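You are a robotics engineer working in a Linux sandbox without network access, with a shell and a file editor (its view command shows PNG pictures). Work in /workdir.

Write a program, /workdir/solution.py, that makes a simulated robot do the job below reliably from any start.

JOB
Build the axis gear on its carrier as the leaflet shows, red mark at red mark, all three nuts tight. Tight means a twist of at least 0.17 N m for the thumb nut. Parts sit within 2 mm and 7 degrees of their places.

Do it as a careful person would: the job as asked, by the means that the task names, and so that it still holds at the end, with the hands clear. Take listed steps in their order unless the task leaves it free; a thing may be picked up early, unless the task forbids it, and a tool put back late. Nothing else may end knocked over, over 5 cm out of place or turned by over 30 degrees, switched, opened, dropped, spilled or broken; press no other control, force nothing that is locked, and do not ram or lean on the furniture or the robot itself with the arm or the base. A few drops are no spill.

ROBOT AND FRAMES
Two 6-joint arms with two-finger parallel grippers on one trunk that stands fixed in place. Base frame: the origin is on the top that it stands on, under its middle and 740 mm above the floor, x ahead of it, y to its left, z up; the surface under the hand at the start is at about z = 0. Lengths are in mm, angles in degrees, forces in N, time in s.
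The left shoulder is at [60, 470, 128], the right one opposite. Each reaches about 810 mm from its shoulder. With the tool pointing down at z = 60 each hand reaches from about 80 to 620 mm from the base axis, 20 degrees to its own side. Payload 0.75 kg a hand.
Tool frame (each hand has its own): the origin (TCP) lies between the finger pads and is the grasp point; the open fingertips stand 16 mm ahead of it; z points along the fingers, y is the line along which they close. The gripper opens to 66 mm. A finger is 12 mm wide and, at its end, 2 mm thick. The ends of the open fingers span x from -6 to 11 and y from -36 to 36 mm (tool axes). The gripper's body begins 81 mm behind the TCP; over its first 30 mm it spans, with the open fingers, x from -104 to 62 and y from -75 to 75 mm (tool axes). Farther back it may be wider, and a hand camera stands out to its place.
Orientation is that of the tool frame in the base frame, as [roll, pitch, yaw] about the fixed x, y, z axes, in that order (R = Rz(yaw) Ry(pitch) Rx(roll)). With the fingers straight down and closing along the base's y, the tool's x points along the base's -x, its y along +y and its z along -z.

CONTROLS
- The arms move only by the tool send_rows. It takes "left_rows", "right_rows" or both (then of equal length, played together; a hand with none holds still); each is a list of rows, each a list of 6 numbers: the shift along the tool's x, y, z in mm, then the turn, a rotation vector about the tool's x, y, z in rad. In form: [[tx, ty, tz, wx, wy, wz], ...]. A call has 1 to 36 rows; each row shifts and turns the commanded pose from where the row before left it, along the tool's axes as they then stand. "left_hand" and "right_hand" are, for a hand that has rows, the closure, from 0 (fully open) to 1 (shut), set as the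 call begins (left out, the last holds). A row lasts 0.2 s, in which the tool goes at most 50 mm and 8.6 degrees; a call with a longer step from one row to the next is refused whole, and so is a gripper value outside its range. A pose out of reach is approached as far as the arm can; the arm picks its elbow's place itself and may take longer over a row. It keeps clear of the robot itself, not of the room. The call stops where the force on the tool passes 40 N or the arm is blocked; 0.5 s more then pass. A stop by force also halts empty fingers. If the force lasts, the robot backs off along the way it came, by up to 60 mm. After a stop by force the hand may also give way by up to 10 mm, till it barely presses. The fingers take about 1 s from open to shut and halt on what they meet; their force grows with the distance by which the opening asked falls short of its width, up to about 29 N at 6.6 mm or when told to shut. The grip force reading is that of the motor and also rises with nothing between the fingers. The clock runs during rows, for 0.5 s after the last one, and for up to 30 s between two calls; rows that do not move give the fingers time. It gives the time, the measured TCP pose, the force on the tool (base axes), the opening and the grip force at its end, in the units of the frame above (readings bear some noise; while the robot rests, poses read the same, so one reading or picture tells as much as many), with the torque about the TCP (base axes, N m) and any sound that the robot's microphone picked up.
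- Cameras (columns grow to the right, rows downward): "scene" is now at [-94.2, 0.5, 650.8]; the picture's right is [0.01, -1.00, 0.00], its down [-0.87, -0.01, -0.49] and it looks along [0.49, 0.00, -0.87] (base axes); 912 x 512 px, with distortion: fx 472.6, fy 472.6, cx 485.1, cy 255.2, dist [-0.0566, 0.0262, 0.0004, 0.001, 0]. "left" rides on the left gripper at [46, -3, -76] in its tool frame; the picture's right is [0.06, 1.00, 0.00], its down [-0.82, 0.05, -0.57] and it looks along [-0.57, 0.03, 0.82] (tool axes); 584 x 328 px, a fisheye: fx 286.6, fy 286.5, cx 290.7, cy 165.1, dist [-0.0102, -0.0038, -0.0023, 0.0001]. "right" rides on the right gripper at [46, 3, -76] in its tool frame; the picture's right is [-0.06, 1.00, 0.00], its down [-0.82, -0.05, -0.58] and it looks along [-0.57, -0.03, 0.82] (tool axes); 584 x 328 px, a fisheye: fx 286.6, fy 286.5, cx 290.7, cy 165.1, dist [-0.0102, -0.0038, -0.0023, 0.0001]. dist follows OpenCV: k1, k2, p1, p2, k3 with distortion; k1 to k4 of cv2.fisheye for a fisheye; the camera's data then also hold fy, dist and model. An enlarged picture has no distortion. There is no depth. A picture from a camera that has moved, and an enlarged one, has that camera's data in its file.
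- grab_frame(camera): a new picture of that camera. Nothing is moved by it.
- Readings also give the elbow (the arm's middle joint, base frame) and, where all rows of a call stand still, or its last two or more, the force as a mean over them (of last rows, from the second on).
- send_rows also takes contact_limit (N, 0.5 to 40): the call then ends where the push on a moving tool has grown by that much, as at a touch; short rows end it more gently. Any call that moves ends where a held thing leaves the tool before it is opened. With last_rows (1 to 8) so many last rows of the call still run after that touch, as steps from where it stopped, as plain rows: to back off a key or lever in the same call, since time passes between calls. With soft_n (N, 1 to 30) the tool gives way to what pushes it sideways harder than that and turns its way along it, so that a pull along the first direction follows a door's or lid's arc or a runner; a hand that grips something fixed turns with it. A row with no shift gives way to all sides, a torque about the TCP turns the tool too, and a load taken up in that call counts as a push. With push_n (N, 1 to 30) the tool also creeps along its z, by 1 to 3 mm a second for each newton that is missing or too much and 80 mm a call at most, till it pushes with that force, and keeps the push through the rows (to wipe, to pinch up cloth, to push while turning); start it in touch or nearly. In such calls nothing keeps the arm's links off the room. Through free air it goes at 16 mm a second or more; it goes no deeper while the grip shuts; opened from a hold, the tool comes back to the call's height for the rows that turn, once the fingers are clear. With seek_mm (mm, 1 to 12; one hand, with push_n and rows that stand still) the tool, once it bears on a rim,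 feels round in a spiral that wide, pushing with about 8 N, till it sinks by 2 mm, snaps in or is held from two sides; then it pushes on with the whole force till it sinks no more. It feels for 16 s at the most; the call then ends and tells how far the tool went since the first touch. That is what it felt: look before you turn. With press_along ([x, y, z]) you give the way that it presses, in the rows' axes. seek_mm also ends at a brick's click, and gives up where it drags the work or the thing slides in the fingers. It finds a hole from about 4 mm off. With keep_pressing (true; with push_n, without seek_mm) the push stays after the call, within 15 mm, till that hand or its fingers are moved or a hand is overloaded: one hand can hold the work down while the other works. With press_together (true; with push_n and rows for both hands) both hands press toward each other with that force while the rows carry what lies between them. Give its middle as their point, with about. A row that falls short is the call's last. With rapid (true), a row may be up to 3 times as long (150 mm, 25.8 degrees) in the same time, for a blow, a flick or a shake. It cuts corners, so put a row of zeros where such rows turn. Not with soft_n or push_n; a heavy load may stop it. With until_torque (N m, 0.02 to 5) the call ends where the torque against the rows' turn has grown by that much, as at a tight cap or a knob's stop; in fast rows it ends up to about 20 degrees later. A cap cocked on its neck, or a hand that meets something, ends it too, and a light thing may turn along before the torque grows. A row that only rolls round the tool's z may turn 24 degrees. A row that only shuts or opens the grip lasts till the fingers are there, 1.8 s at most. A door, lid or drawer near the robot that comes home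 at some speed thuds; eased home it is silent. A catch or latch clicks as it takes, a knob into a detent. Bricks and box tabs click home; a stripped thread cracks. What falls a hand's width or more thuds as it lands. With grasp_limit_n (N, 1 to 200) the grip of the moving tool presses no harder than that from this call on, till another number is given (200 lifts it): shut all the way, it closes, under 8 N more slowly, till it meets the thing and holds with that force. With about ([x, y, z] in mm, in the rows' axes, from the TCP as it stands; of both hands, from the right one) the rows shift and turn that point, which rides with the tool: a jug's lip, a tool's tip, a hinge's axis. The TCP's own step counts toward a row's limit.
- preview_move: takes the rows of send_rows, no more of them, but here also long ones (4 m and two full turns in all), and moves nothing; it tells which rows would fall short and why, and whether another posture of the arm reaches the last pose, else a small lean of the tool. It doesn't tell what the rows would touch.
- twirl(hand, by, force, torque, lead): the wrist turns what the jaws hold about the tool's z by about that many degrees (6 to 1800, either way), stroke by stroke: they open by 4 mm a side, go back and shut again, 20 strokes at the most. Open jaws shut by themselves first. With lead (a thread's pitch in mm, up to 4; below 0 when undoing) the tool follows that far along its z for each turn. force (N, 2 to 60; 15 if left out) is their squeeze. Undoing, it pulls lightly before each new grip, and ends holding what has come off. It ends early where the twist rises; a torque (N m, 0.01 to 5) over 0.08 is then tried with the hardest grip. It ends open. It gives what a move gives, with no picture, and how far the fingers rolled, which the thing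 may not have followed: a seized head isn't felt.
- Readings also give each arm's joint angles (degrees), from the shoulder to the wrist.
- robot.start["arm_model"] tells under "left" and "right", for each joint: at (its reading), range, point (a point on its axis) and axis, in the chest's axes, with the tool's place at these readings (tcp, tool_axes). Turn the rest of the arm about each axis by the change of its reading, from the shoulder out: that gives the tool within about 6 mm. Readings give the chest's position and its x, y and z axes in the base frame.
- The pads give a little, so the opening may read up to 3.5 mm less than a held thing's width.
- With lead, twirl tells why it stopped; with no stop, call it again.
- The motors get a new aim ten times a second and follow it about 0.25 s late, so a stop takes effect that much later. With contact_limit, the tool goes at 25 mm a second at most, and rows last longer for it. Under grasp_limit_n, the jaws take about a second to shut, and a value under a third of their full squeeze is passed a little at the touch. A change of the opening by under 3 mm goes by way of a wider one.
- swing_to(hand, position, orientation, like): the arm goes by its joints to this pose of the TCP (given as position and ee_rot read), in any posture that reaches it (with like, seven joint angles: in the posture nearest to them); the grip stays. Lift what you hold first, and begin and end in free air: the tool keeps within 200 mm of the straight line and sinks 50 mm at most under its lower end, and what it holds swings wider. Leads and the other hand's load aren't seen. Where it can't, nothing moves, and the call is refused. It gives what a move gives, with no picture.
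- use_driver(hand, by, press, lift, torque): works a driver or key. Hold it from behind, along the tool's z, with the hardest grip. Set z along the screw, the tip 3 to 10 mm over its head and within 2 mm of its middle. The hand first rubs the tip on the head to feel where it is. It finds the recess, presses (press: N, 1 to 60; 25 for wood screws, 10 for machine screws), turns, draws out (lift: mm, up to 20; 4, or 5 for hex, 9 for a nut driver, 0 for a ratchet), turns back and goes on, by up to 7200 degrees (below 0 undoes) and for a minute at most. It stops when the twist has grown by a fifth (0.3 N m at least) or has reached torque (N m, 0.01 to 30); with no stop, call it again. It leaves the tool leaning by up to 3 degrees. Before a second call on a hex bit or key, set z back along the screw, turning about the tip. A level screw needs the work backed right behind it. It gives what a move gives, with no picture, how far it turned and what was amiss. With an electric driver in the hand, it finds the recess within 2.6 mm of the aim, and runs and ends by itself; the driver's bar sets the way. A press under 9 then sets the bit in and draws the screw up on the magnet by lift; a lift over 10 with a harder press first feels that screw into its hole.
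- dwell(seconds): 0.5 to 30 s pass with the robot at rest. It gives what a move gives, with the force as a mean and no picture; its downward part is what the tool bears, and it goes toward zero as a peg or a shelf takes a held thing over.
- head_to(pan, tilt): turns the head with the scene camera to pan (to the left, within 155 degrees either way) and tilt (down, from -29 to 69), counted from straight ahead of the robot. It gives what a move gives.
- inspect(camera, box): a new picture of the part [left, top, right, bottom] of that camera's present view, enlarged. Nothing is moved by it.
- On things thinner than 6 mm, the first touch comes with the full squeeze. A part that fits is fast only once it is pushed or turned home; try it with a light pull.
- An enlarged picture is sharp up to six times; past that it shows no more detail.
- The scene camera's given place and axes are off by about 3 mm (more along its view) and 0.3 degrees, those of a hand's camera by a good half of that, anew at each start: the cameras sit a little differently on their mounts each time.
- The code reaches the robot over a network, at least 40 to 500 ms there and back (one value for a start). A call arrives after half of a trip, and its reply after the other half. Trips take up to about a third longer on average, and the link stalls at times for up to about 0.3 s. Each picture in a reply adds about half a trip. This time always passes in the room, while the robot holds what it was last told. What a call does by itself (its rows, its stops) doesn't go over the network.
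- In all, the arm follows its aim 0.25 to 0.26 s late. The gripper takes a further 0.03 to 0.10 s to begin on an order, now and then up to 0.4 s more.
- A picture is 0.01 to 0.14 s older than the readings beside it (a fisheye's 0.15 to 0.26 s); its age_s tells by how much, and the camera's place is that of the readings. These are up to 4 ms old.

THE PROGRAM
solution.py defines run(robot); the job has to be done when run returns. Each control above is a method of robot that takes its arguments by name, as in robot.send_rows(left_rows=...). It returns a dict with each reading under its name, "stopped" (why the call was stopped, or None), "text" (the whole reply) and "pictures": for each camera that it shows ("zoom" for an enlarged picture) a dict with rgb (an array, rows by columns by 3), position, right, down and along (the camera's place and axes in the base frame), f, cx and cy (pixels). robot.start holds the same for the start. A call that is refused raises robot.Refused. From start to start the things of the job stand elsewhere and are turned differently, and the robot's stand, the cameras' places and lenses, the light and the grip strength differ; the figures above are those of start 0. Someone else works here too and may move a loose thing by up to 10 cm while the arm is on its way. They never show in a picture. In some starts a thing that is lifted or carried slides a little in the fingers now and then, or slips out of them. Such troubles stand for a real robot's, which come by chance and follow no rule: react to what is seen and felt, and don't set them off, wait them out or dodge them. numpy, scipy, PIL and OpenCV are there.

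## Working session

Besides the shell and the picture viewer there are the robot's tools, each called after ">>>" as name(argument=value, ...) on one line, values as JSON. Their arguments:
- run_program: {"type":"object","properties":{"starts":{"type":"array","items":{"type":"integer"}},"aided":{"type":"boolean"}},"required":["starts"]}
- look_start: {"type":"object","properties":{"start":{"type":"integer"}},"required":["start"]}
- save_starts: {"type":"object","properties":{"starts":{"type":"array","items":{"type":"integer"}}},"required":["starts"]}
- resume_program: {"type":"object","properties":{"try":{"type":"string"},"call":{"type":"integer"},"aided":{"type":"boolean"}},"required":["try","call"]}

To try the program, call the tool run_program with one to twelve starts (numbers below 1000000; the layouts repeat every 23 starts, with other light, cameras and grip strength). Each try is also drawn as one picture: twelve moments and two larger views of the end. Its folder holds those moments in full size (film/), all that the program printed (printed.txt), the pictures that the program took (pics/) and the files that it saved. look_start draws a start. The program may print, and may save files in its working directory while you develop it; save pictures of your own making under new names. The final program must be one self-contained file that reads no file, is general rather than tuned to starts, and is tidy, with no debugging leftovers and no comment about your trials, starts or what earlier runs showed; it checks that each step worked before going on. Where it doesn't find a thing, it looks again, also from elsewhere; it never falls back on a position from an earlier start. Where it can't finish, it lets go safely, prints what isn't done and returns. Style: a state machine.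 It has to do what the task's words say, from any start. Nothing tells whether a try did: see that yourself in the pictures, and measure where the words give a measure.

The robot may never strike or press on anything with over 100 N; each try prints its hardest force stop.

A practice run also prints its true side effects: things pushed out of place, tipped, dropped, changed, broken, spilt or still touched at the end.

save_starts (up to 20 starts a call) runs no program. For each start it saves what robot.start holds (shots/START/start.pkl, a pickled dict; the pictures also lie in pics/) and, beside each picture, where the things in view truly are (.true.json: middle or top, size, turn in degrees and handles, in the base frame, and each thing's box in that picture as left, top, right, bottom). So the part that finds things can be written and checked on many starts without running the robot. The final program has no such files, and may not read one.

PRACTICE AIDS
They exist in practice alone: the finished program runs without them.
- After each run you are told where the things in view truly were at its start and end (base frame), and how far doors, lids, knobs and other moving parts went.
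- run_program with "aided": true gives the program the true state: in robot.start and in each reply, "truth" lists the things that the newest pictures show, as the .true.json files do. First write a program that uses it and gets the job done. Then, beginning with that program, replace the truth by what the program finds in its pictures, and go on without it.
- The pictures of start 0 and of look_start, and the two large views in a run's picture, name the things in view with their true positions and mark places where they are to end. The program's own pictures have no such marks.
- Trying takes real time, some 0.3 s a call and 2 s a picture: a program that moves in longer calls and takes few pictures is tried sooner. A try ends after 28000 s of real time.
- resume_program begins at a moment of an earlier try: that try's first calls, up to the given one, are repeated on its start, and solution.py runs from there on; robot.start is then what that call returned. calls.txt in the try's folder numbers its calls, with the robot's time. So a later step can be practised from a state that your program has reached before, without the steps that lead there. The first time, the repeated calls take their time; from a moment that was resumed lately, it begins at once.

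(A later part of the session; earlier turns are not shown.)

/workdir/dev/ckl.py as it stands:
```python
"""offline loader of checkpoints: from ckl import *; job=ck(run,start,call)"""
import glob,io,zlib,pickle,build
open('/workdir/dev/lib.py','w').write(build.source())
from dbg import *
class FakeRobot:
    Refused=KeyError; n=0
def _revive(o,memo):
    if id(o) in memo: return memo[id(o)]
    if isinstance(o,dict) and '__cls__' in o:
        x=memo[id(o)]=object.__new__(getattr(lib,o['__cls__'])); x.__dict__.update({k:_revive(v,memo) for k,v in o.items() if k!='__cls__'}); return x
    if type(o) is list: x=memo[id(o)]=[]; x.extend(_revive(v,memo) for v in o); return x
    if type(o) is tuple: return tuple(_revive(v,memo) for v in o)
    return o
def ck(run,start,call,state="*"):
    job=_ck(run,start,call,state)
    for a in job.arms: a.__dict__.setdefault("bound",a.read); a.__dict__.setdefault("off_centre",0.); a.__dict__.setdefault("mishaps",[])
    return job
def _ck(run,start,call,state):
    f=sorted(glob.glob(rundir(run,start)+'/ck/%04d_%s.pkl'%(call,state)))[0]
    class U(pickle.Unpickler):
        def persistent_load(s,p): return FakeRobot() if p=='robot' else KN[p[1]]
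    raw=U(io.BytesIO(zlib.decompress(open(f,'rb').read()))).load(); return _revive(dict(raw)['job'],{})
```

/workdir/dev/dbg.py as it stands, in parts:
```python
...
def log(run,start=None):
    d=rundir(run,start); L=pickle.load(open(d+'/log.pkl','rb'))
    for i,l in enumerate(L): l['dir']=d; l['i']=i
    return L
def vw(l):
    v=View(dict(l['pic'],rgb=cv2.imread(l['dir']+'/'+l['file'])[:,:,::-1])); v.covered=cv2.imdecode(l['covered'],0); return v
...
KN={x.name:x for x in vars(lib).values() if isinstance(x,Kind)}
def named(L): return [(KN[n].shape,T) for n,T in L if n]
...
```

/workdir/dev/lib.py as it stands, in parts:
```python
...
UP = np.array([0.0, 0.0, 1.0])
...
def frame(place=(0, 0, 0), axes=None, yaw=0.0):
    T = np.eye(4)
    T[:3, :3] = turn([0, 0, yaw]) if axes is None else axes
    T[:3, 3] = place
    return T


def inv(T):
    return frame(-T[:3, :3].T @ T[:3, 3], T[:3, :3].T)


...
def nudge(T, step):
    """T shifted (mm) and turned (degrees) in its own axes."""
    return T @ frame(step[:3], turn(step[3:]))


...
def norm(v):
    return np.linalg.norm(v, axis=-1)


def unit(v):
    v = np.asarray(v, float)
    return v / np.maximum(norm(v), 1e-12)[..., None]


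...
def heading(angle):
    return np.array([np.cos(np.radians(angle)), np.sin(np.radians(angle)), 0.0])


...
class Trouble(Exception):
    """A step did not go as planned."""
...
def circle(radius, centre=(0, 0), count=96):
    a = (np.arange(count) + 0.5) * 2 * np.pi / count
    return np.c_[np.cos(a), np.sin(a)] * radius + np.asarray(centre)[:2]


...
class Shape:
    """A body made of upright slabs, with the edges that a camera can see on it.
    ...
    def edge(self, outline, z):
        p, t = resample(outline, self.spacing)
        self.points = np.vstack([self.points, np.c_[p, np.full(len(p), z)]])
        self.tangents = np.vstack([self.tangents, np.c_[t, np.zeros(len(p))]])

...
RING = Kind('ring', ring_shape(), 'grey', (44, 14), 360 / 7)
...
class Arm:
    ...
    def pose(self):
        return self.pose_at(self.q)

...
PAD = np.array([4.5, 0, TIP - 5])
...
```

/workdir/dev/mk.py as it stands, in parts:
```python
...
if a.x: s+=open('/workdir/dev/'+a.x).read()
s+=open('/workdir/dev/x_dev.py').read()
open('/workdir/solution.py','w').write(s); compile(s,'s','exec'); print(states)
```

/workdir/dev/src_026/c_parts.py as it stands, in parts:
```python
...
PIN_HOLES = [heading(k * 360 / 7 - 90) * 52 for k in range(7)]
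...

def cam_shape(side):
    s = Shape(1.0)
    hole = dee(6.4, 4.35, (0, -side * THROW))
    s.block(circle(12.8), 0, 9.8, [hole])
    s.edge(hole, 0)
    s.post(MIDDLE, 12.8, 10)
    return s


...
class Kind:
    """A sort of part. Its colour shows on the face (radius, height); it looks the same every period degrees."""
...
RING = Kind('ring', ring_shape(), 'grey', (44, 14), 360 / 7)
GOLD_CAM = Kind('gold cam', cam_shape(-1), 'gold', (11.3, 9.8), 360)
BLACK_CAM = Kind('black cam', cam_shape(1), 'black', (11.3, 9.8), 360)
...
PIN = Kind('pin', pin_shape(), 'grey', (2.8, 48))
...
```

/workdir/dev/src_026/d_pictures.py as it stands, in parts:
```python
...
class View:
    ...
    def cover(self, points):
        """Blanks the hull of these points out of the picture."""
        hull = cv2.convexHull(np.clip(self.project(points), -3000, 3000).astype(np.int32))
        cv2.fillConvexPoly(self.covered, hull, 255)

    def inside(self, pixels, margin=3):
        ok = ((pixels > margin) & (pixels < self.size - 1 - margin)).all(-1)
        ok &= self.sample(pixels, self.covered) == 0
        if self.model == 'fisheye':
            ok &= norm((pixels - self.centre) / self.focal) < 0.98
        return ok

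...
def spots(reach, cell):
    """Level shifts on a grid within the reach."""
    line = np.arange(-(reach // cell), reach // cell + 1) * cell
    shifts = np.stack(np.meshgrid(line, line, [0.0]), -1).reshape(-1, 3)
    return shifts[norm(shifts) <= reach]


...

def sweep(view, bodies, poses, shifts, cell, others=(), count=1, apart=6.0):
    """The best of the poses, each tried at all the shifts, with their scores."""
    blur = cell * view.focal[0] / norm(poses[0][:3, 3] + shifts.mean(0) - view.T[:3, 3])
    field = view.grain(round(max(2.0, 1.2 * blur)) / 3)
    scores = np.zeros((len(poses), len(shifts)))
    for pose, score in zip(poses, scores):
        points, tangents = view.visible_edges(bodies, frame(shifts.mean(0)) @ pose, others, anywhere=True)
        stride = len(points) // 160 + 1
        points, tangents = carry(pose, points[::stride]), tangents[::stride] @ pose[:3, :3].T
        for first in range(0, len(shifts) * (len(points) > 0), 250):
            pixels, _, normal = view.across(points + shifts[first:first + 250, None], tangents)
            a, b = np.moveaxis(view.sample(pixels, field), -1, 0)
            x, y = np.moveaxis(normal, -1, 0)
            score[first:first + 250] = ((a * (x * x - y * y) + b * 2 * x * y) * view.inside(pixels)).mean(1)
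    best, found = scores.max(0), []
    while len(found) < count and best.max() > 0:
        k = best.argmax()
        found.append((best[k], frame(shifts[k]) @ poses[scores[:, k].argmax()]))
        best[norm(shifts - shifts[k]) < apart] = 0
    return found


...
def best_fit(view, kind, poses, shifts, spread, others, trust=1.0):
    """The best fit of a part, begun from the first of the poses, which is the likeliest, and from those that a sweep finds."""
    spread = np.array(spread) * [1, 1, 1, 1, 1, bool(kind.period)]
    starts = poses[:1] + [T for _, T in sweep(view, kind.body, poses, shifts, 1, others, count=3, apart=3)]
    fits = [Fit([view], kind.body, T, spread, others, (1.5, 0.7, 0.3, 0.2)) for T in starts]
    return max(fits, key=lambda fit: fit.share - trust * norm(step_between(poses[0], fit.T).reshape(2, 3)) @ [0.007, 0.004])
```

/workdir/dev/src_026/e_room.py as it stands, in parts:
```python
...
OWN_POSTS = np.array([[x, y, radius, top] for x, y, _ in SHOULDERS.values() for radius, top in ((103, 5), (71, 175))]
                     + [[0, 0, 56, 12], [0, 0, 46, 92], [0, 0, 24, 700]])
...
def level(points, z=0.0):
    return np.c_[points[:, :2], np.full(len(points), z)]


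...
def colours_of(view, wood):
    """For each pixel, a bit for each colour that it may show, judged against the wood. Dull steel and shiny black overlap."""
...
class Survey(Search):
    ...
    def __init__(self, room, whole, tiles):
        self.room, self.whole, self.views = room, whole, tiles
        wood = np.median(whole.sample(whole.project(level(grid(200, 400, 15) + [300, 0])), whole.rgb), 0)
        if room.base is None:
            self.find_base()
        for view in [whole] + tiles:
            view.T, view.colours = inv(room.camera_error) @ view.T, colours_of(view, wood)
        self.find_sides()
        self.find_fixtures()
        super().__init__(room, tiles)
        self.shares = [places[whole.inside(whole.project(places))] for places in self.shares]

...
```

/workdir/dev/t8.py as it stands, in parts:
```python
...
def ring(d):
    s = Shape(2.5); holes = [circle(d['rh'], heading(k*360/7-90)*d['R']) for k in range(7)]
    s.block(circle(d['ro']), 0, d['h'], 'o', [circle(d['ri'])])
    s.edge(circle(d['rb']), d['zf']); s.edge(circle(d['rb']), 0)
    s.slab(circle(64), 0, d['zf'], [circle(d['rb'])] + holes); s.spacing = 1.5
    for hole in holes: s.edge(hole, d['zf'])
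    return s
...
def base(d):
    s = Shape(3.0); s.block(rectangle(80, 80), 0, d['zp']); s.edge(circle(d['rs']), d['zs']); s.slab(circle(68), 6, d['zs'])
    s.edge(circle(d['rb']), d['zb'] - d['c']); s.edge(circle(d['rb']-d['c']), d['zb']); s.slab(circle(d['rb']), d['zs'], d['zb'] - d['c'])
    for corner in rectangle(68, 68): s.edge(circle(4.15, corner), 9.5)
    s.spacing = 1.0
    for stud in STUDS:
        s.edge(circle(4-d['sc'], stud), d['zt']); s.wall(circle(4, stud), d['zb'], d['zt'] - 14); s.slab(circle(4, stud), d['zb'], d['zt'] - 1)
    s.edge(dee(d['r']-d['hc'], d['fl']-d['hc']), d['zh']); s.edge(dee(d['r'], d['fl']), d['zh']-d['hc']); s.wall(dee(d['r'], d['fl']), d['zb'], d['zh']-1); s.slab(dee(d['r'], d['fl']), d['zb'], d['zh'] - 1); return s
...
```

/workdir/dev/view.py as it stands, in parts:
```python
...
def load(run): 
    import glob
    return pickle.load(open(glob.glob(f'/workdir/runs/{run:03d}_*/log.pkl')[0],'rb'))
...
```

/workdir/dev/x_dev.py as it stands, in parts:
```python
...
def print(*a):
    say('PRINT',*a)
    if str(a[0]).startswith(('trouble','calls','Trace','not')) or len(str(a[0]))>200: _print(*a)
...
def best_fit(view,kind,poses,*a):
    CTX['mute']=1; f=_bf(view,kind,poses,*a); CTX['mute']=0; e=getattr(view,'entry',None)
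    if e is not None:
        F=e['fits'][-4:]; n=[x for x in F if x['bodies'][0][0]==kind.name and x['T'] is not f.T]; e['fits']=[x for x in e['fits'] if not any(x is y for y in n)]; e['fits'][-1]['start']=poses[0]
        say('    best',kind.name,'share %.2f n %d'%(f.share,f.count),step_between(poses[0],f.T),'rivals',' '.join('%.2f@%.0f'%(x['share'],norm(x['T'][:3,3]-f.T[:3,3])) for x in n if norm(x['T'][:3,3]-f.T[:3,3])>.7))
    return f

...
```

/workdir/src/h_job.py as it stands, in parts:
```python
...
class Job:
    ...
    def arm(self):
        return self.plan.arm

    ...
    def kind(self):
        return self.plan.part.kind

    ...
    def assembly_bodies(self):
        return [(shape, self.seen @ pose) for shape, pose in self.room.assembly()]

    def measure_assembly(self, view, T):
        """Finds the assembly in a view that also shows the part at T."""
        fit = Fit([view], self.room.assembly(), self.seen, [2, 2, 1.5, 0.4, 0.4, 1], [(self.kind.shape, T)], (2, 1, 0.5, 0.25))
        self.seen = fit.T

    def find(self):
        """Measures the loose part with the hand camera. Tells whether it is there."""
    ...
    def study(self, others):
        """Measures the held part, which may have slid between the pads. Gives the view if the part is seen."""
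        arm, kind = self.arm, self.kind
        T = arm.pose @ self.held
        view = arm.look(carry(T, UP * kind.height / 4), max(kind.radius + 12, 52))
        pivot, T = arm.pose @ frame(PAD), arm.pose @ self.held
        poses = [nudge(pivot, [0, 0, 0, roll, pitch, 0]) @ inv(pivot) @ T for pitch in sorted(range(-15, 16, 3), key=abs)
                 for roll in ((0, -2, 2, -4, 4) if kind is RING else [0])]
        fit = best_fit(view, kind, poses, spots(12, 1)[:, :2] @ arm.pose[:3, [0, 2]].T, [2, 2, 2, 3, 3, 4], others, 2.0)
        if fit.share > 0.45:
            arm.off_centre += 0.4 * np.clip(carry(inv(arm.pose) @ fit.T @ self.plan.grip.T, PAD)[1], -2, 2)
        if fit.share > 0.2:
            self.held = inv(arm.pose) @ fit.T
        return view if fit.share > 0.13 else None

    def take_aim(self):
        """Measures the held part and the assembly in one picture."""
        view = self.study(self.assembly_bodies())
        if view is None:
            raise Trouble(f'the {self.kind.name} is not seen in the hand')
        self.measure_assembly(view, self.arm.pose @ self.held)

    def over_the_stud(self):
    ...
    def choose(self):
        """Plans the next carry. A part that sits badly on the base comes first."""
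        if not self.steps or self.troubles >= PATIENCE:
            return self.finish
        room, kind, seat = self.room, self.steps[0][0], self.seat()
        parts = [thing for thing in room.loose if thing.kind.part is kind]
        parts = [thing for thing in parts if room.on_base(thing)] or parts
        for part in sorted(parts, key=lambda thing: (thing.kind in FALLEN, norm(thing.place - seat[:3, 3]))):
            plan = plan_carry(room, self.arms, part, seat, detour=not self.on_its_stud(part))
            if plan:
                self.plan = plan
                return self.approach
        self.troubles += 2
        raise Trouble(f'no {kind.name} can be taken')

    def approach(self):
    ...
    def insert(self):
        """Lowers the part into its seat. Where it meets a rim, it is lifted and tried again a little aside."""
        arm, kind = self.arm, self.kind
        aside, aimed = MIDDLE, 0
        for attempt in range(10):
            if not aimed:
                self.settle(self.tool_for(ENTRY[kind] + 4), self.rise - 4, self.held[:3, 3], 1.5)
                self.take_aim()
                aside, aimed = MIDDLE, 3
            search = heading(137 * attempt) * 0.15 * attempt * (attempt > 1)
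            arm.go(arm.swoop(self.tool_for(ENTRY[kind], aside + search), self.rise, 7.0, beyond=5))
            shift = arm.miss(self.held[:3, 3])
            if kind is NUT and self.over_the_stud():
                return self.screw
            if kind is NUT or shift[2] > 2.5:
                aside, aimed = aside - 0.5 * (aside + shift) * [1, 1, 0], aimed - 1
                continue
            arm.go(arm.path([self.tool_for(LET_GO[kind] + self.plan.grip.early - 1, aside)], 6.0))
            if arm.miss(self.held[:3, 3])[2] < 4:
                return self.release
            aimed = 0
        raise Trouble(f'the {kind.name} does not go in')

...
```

View /tmp/a.png

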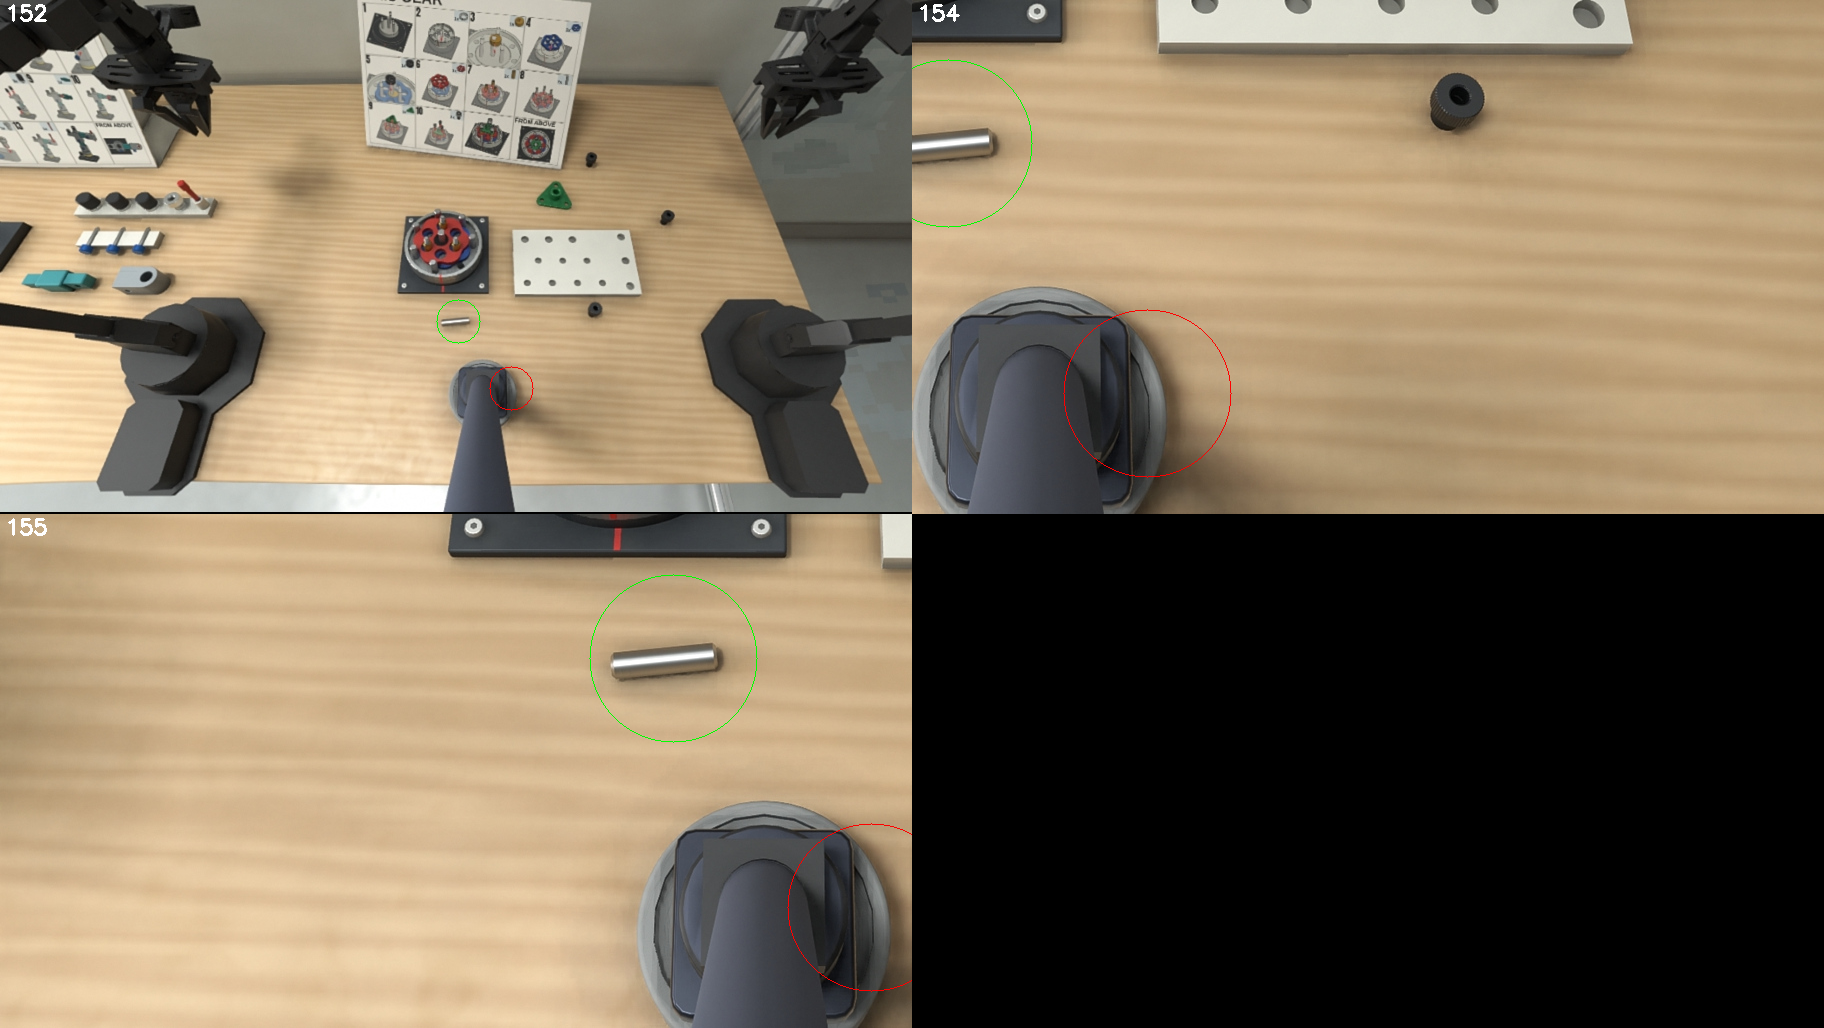

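```bash
cd /workdir; cat > dev/ed.py <<'E'
def sub(f,a,b,n=1):
    p='/workdir/src/'+f if '/' not in f else f; s=open(p).read(); assert s.count(a)==n,(f,a,s.count(a)); open(p,'w').write(s.replace(a,b))
E
cd dev; python - <<'E'
from ed import sub
sub('d_pictures.py','''def sweep(view, bodies, poses, shifts, cell, others=(), count=1, apart=6.0):
    """The best of the poses, each tried at all the shifts, with their scores."""
''','''def sweep(view, bodies, poses, shifts, cell, others=(), count=1, apart=6.0, in_part=False):
    """The best of the poses, each tried at all the shifts, with their scores. In part, what is out of view does not count."""
''')
sub('d_pictures.py','''            score[first:first + 250] = ((a * (x * x - y * y) + b * 2 * x * y) * view.inside(pixels)).mean(1)
''','''            seen = view.inside(pixels)
            score[first:first + 250] = ((a * (x * x - y * y) + b * 2 * x * y) * seen).mean(1) / (seen.mean(1) + 0.1) ** in_part
''')
sub('d_pictures.py','''    """The best fit of a part, begun from the first of the poses, which is the likeliest, and from those that a sweep finds."""
    spread = np.array(spread) * [1, 1, 1, 1, 1, bool(kind.period)]
    starts = poses[:1] + [T for _, T in sweep(view, kind.body, poses, shifts, 1, others, count=3, apart=3)]
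''','''    """The best fit of a part, begun from the first and likeliest of the poses, and from what a near and a wide sweep find."""
    spread = np.array(spread) * [1, 1, 1, 1, 1, bool(kind.period)]
    starts = poses[:1]
    for some_poses, some_shifts, count in ((poses[:3], shifts[norm(shifts) < 4.5], 2), (poses, shifts, 5)):
        starts += [T for _, T in sweep(view, kind.body, some_poses, some_shifts, 1, others, count, 2.2, in_part=True)]
''')
sub('h_job.py','''        fit = best_fit(view, kind, poses, spots(12, 1)[:, :2] @ arm.pose[:3, [0, 2]].T, [2, 2, 2, 3, 3, 4], others, 2.0)
''','''        slides = np.vstack([spots(12 - 4 * abs(y), 1) + UP * y for y in (-1.5, -0.7, 0, 0.7, 1.5)]) @ arm.pose[:3, [0, 2, 1]].T
        fit = best_fit(view, kind, poses, slides, [2, 2, 2, 3, 3, 4], others, 2.0)
''')
sub('/workdir/dev/x_dev.py',"F=e['fits'][-4:]","F=e['fits'][-8:]")
sub('e_room.py','''            view.T, view.colours = inv(room.camera_error) @ view.T, colours_of(view, wood)
''','''            view.T, view.colours = inv(room.camera_error) @ view.T, colours_of(view, wood)
            for x, y, radius, top in OWN_POSTS[OWN_POSTS[:, 3] > 10]:
                view.cover(np.vstack([level(circle(radius, (x - back, y)), z) for back in (0, 99) for z in (0, min(top, 120))]))
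''')
sub('h_job.py','''        self.troubles += 2
        raise Trouble(f'no {kind.name} can be taken')
''','''        room.mirages += parts
        self.troubles += 1
        raise Trouble(f'no {kind.name} can be taken')
''')
sub('h_job.py','''            search = heading(137 * attempt) * 0.15 * attempt * (attempt > 1)
''','''            search = heading(137 * attempt) * 0.55 * np.sqrt(max(0, attempt - 1))
''')
E
cat > t64.py <<'E'
"""replay study() fits with the present code; compare with brute-force (pins) or the logged fit"""
from ckl import *
import sys,time,collections
B={(r,s,i):(sh,T) for f in('hand_27.pkl','hand_25.pkl') for r,s,i,sh,T,H in pickle.load(open(f,'rb'))}
rng=np.random.default_rng(0); slide=float(sys.argv[1]); ok=collections.Counter(); n=collections.Counter(); tt=collections.Counter()
def study(v,kind,tool,T,others):
    pivot=tool@frame(PAD)
    poses=[nudge(pivot,[0,0,0,r,p,0])@inv(pivot)@T for p in sorted(range(-15,16,3),key=abs) for r in((0,-2,2,-4,4) if kind is RING else[0])]
    slides=np.vstack([spots(12-4*abs(y),1)+UP*y for y in(-1.5,-.7,0,.7,1.5)])@tool[:3,[0,2,1]].T
    return best_fit(v,kind,poses,slides,[2,2,2,3,3,4],others,2.)
for run,st in [(27,s) for s in map(int,sys.argv[2:])]:
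    for l in log(run,st):
        if not l['tag'].startswith('bring_'): continue
        f=l['fits'][-2]; kind=KN[f['bodies'][0][0]]; v=vw(l); tool=l['tool']; s,Tt=B.get((run,st,l['i']),(f['share'],f['T'])); T=f['start']
        if slide: pv=tool@frame(PAD); T=frame(tool[:3,:3]@(heading(rng.uniform(0,360))*slide)[[0,2,1]])@nudge(pv,[0,0,0,0,rng.uniform(-5,5),0])@inv(pv)@T
        t=time.time(); F=study(v,kind,tool,T,named(f['others'])); tt[kind.name]+=time.time()-t; e=(inv(tool)@F.T)[:3,3]-(inv(tool)@Tt)[:3,3]
        n[kind.name]+=1; good=norm(e[:2])<.8; ok[kind.name]+=int(good)
        if not good: print(st,l['i'],kind.name,e,'%.2f was %.2f'%(F.share,s),flush=True)
print({k:'%d/%d %.1fs'%(ok[k],n[k],tt[k]/n[k]) for k in n})
E
(timeout 570 python t64.py 7 160 162 164 168 170 174 > /tmp/b.txt 2>&1 &); sleep 2; timeout 570 python t64.py 0 160 162 164 168 170 174; sleep 10; cat /tmp/b.txt
```

```text
162 27 gold cam [ 3.04 -1.22 -0.93] 0.62 was 0.22
162 74 pin [-1.67  0.41  3.2 ] 0.79 was 0.79
{'ring': '7/7 1.3s', 'gold cam': '5/6 0.3s', 'blue disc': '6/6 0.4s', 'black cam': '6/6 0.3s', 'red disc': '6/6 0.4s', 'sleeve': '18/18 0.4s', 'pin': '42/43 0.3s', 'cover': '5/5 0.4s', 'thumb nut': '15/15 0.3s'}
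162 27 gold cam [ 0.49 -1.32 -5.05] 0.42 was 0.22
162 74 pin [-7.33 -0.05 12.57] 0.80 was 0.79
162 78 pin [ 6.3  -1.26 -1.33] 0.45 was 0.68
162 82 pin [-6.76  0.51  5.83] 0.57 was 0.67
162 98 thumb nut [ 1.3  -0.01  0.37] 0.57 was 0.58
164 75 pin [ 5.11  0.05 -1.44] 0.51 was 0.86
164 83 pin [-1.08  0.14  4.28] 0.43 was 0.72
168 71 pin [6.52 2.06 0.89] 0.35 was 0.58
168 102 pin [ 1.56  3.91 -3.54] 0.62 was 0.64
168 106 pin [-2.04  0.38  5.79] 0.47 was 0.69
168 110 pin [ 6.43 -0.56 -2.13] 0.50 was 0.79
170 84 pin [-1.36  0.29  4.75] 0.41 was 0.67
170 113 thumb nut [1.21 0.11 0.27] 0.54 was 0.55
{'ring': '7/7 1.3s', 'gold cam': '5/6 0.3s', 'blue disc': '6/6 0.4s', 'black cam': '6/6 0.3s', 'red disc': '6/6 0.4s', 'sleeve': '18/18 0.4s', 'pin': '33/43 0.3s', 'cover': '5/5 0.4s', 'thumb nut': '13/15 0.3s'}
```

```bash
cd /workdir/dev; python - <<'E'
from ed import sub
sub('c_parts.py','''def cam_shape(side):''','''def hole_shape():
    s = Shape(0.5)
    s.edge(circle(6.35), 14)
    return s


def cam_shape(side):''')
sub('c_parts.py','''GOLD_CAM = Kind(''','''HOLE = Kind('pin hole', hole_shape(), 'black', (3, 14))
GOLD_CAM = Kind(''')
sub('h_job.py','''        """Measures the held part and the assembly in one picture."""
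        view = self.study(self.assembly_bodies())
        if view is None:
            raise Trouble(f'the {self.kind.name} is not seen in the hand')
        self.measure_assembly(view, self.arm.pose @ self.held)
''','''        """Measures the held part and the assembly in one picture. A pin is aimed by its hole, as the ring may have turned."""
        view = self.study(self.assembly_bodies())
        if view is None:
            raise Trouble(f'the {self.kind.name} is not seen in the hand')
        T = self.arm.pose @ self.held
        self.measure_assembly(view, T)
        if self.kind is PIN:
            seat = self.seen @ inv(self.room.base.T) @ self.seat()
            fit = best_fit(view, HOLE, [seat], spots(3, 1), [1, 1, 0, 0, 0, 0], self.assembly_bodies()[2:] + [(PIN.shape, T)], 8.0)
            if fit.share > 0.45 and fit.count > 18:
                self.seen = fit.T @ inv(seat) @ self.seen
''')
E
cat > t65.py <<'E'
from ckl import *
import sys
for run,st in ((27,160),(27,162),(27,168),(25,139),(25,148),(25,153),(25,159)):
    out=[]
    for l in log(run,st):
        if l['tag']!='insert_pin': continue
        v=vw(l); fp,fb=l['fits'][-2:]; B=[(s,fb['T']@T) for s,T in named(fb['bodies'])]; ring=B[1][1]
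        P=min((ring@frame(h) for h in PIN_HOLES),key=lambda T:norm(T[:2,3]-fp['T'][:2,3]))
        f=best_fit(v,HOLE,[P],spots(3,1),[1,1,0,0,0,0],B[2:]+[(PIN.shape,fp['T'])],8.)
        o=f.T[:3,3]-P[:3,3]; rad=unit((P[:3,3]-ring[:3,3])*[1,1,0]); tan=np.cross(UP,rad)
        out.append('%d:t%+.1f r%+.1f s%.2f n%d'%(l['i'],o@tan,o@rad,f.share,f.count))
    print(run,st,' | '.join(out),flush=True)
E
python t65.py
```

```text
27 160 60:t+0.1 r-0.2 s0.82 n54 | 64:t+0.0 r-0.1 s0.70 n79 | 65:t-1.5 r-0.2 s0.66 n79 | 66:t-1.6 r-0.3 s0.70 n79 | 67:t-1.6 r-0.3 s0.68 n79 | 68:t-0.6 r-0.5 s0.71 n79 | 69:t-2.3 r-0.2 s0.69 n79 | 70:t-2.1 r-0.4 s0.65 n76 | 71:t-1.9 r-0.5 s0.67 n79 | 72:t-0.5 r-0.8 s0.68 n79 | 73:t-2.4 r-0.6 s0.69 n72 | 77:t-1.5 r-0.5 s0.55 n56 | 78:t-1.5 r-0.4 s0.52 n58 | 79:t-1.5 r-0.4 s0.52 n61 | 80:t-1.4 r-0.5 s0.52 n61 | 81:t-1.3 r-0.4 s0.54 n61 | 85:t-0.8 r-0.6 s0.91 n44 | 86:t-0.8 r-0.6 s0.80 n36 | 87:t-0.7 r-0.6 s0.84 n33 | 88:t-0.7 r-0.5 s0.80 n34 | 89:t-0.7 r-0.6 s0.90 n43 | 90:t-0.7 r-0.6 s0.79 n43 | 108:t-0.5 r-0.1 s0.87 n19 | 112:t-0.7 r-0.1 s0.80 n29 | 116:t-1.2 r+0.0 s0.71 n52 | 122:t-1.3 r-0.2 s0.81 n55
27 162 56:t-0.1 r-0.1 s0.86 n24 | 60:t-0.0 r-0.0 s0.89 n25 | 64:t-0.4 r-0.3 s0.75 n28 | 68:t+0.0 r+0.0 s0.00 n0 | 69:t+0.0 r+0.0 s0.00 n0 | 70:t+0.0 r+0.0 s0.00 n0 | 71:t+0.0 r+0.0 s0.00 n0 | 75:t-1.4 r+0.7 s0.78 n13 | 79:t+0.0 r+0.1 s0.82 n28 | 83:t+0.1 r-0.3 s0.48 n79
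27 168 64:t-0.2 r+0.0 s0.74 n26 | 68:t-0.9 r-0.1 s0.85 n29 | 72:t-0.3 r-0.7 s0.58 n60 | 73:t-0.5 r-0.7 s0.56 n60 | 74:t-0.0 r-0.3 s0.46 n79 | 75:t-0.4 r-0.5 s0.57 n59 | 76:t-0.1 r-0.4 s0.60 n58 | 77:t-0.2 r-0.5 s0.55 n61 | 78:t-0.2 r-0.5 s0.55 n62 | 79:t-0.2 r-0.4 s0.51 n62 | 80:t-0.3 r-0.4 s0.54 n58 | 81:t-0.4 r-0.4 s0.54 n62 | 99:t-0.1 r-0.4 s0.70 n22 | 103:t-0.2 r-0.5 s0.74 n47 | 107:t+0.6 r-0.1 s0.82 n47 | 111:t+0.7 r-0.1 s0.83 n49
25 139 56:t+0.0 r-0.1 s0.80 n36 | 60:t+0.1 r-0.0 s0.90 n30 | 64:t+0.4 r-0.3 s0.86 n22 | 68:t+0.0 r+0.0 s0.00 n0 | 72:t+0.0 r+0.0 s0.00 n0 | 76:t-1.5 r+0.7 s0.79 n37 | 80:t+0.0 r-0.2 s0.54 n68
25 148 57:t+0.1 r-0.3 s0.89 n52 | 61:t+0.6 r-0.4 s0.78 n55 | 65:t-0.0 r-0.1 s0.82 n39 | 69:t-0.0 r-0.1 s0.76 n34 | 73:t-0.1 r-0.0 s0.92 n36 | 77:t+1.3 r-0.1 s0.64 n59 | 78:t+1.2 r-0.1 s0.67 n54 | 79:t+1.2 r-0.0 s0.64 n58 | 83:t+0.1 r-0.2 s0.74 n58
25 153 57:t+0.1 r-0.3 s0.57 n53 | 61:t+0.0 r-0.1 s0.77 n36 | 65:t+0.0 r-0.1 s0.89 n21 | 69:t-0.1 r-0.0 s0.80 n59 | 73:t-0.0 r-0.1 s0.60 n20 | 77:t+0.1 r-0.4 s0.66 n30 | 81:t+0.3 r-0.2 s0.63 n56
25 159 73:t+0.0 r-0.1 s0.87 n55 | 91:t-0.0 r+0.1 s0.81 n53 | 95:t+0.1 r-0.1 s0.30 n30 | 99:t-0.1 r-0.0 s0.90 n21 | 100:t-0.1 r-0.1 s0.75 n21 | 104:t-0.1 r-0.2 s0.85 n29 | 108:t+0.1 r-0.4 s0.70 n63 | 116:t-0.1 r-0.1 s0.79 n52
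```

```bash
cd /workdir; ls; ls dev | head -100; wc -l src/*
```

```text
dev
pics
runs
shots
solution.py
src
start0
__pycache__
build.py
bundle.py
ckl.py
core.py
dbg.py
ed.py
hand_25.pkl
hand_27.pkl
kin.py
lib.py
m0.py
mk.py
probe.py
room0.pkl
room1.pkl
room10.pkl
room11.pkl
room2.pkl
room3.pkl
room4.pkl
room5.pkl
room6.pkl
room7.pkl
room8.pkl
room9.pkl
sm.py
src_017
src_019
src_021
src_026
t1.py
t10.py
t11.py
t12.py
t13.py
t14.py
t15.py
t16.py
t17.py
t18.py
t19.py
t2.py
t20.py
t21.py
t22.py
t23.py
t3.py
t30.py
t31.py
t32.py
t33.py
t34.py
t35.py
t36.py
t4.py
t40.py
t41.py
t42.py
t43.py
t44.py
t45.py
t46.py
t47.py
t48.py
t49.py
t5.py
t50.py
t51.py
t52.py
t53.py
t54.py
t55.py
t56.py
t57.py
t58.py
t59.py
t6.py
t60.py
t61.py
t62.py
t63.py
t64.py
t65.py
t7.py
t8.py
t9.py
tmp.py
tr.sh
view.py
x_dev.py
x_exp1.py
x_exp2.py
x_exp3.py
x_exp4.py
x_exp5.py
x_exp6.py
x_exp7.py
x_fr.py
x_log.py
   79 src/a_geometry.py
  115 src/b_shapes.py
  192 src/c_parts.py
  202 src/d_pictures.py
  299 src/e_room.py
  282 src/f_arm.py
  237 src/g_plan.py
  497 src/h_job.py
 1903 total
```

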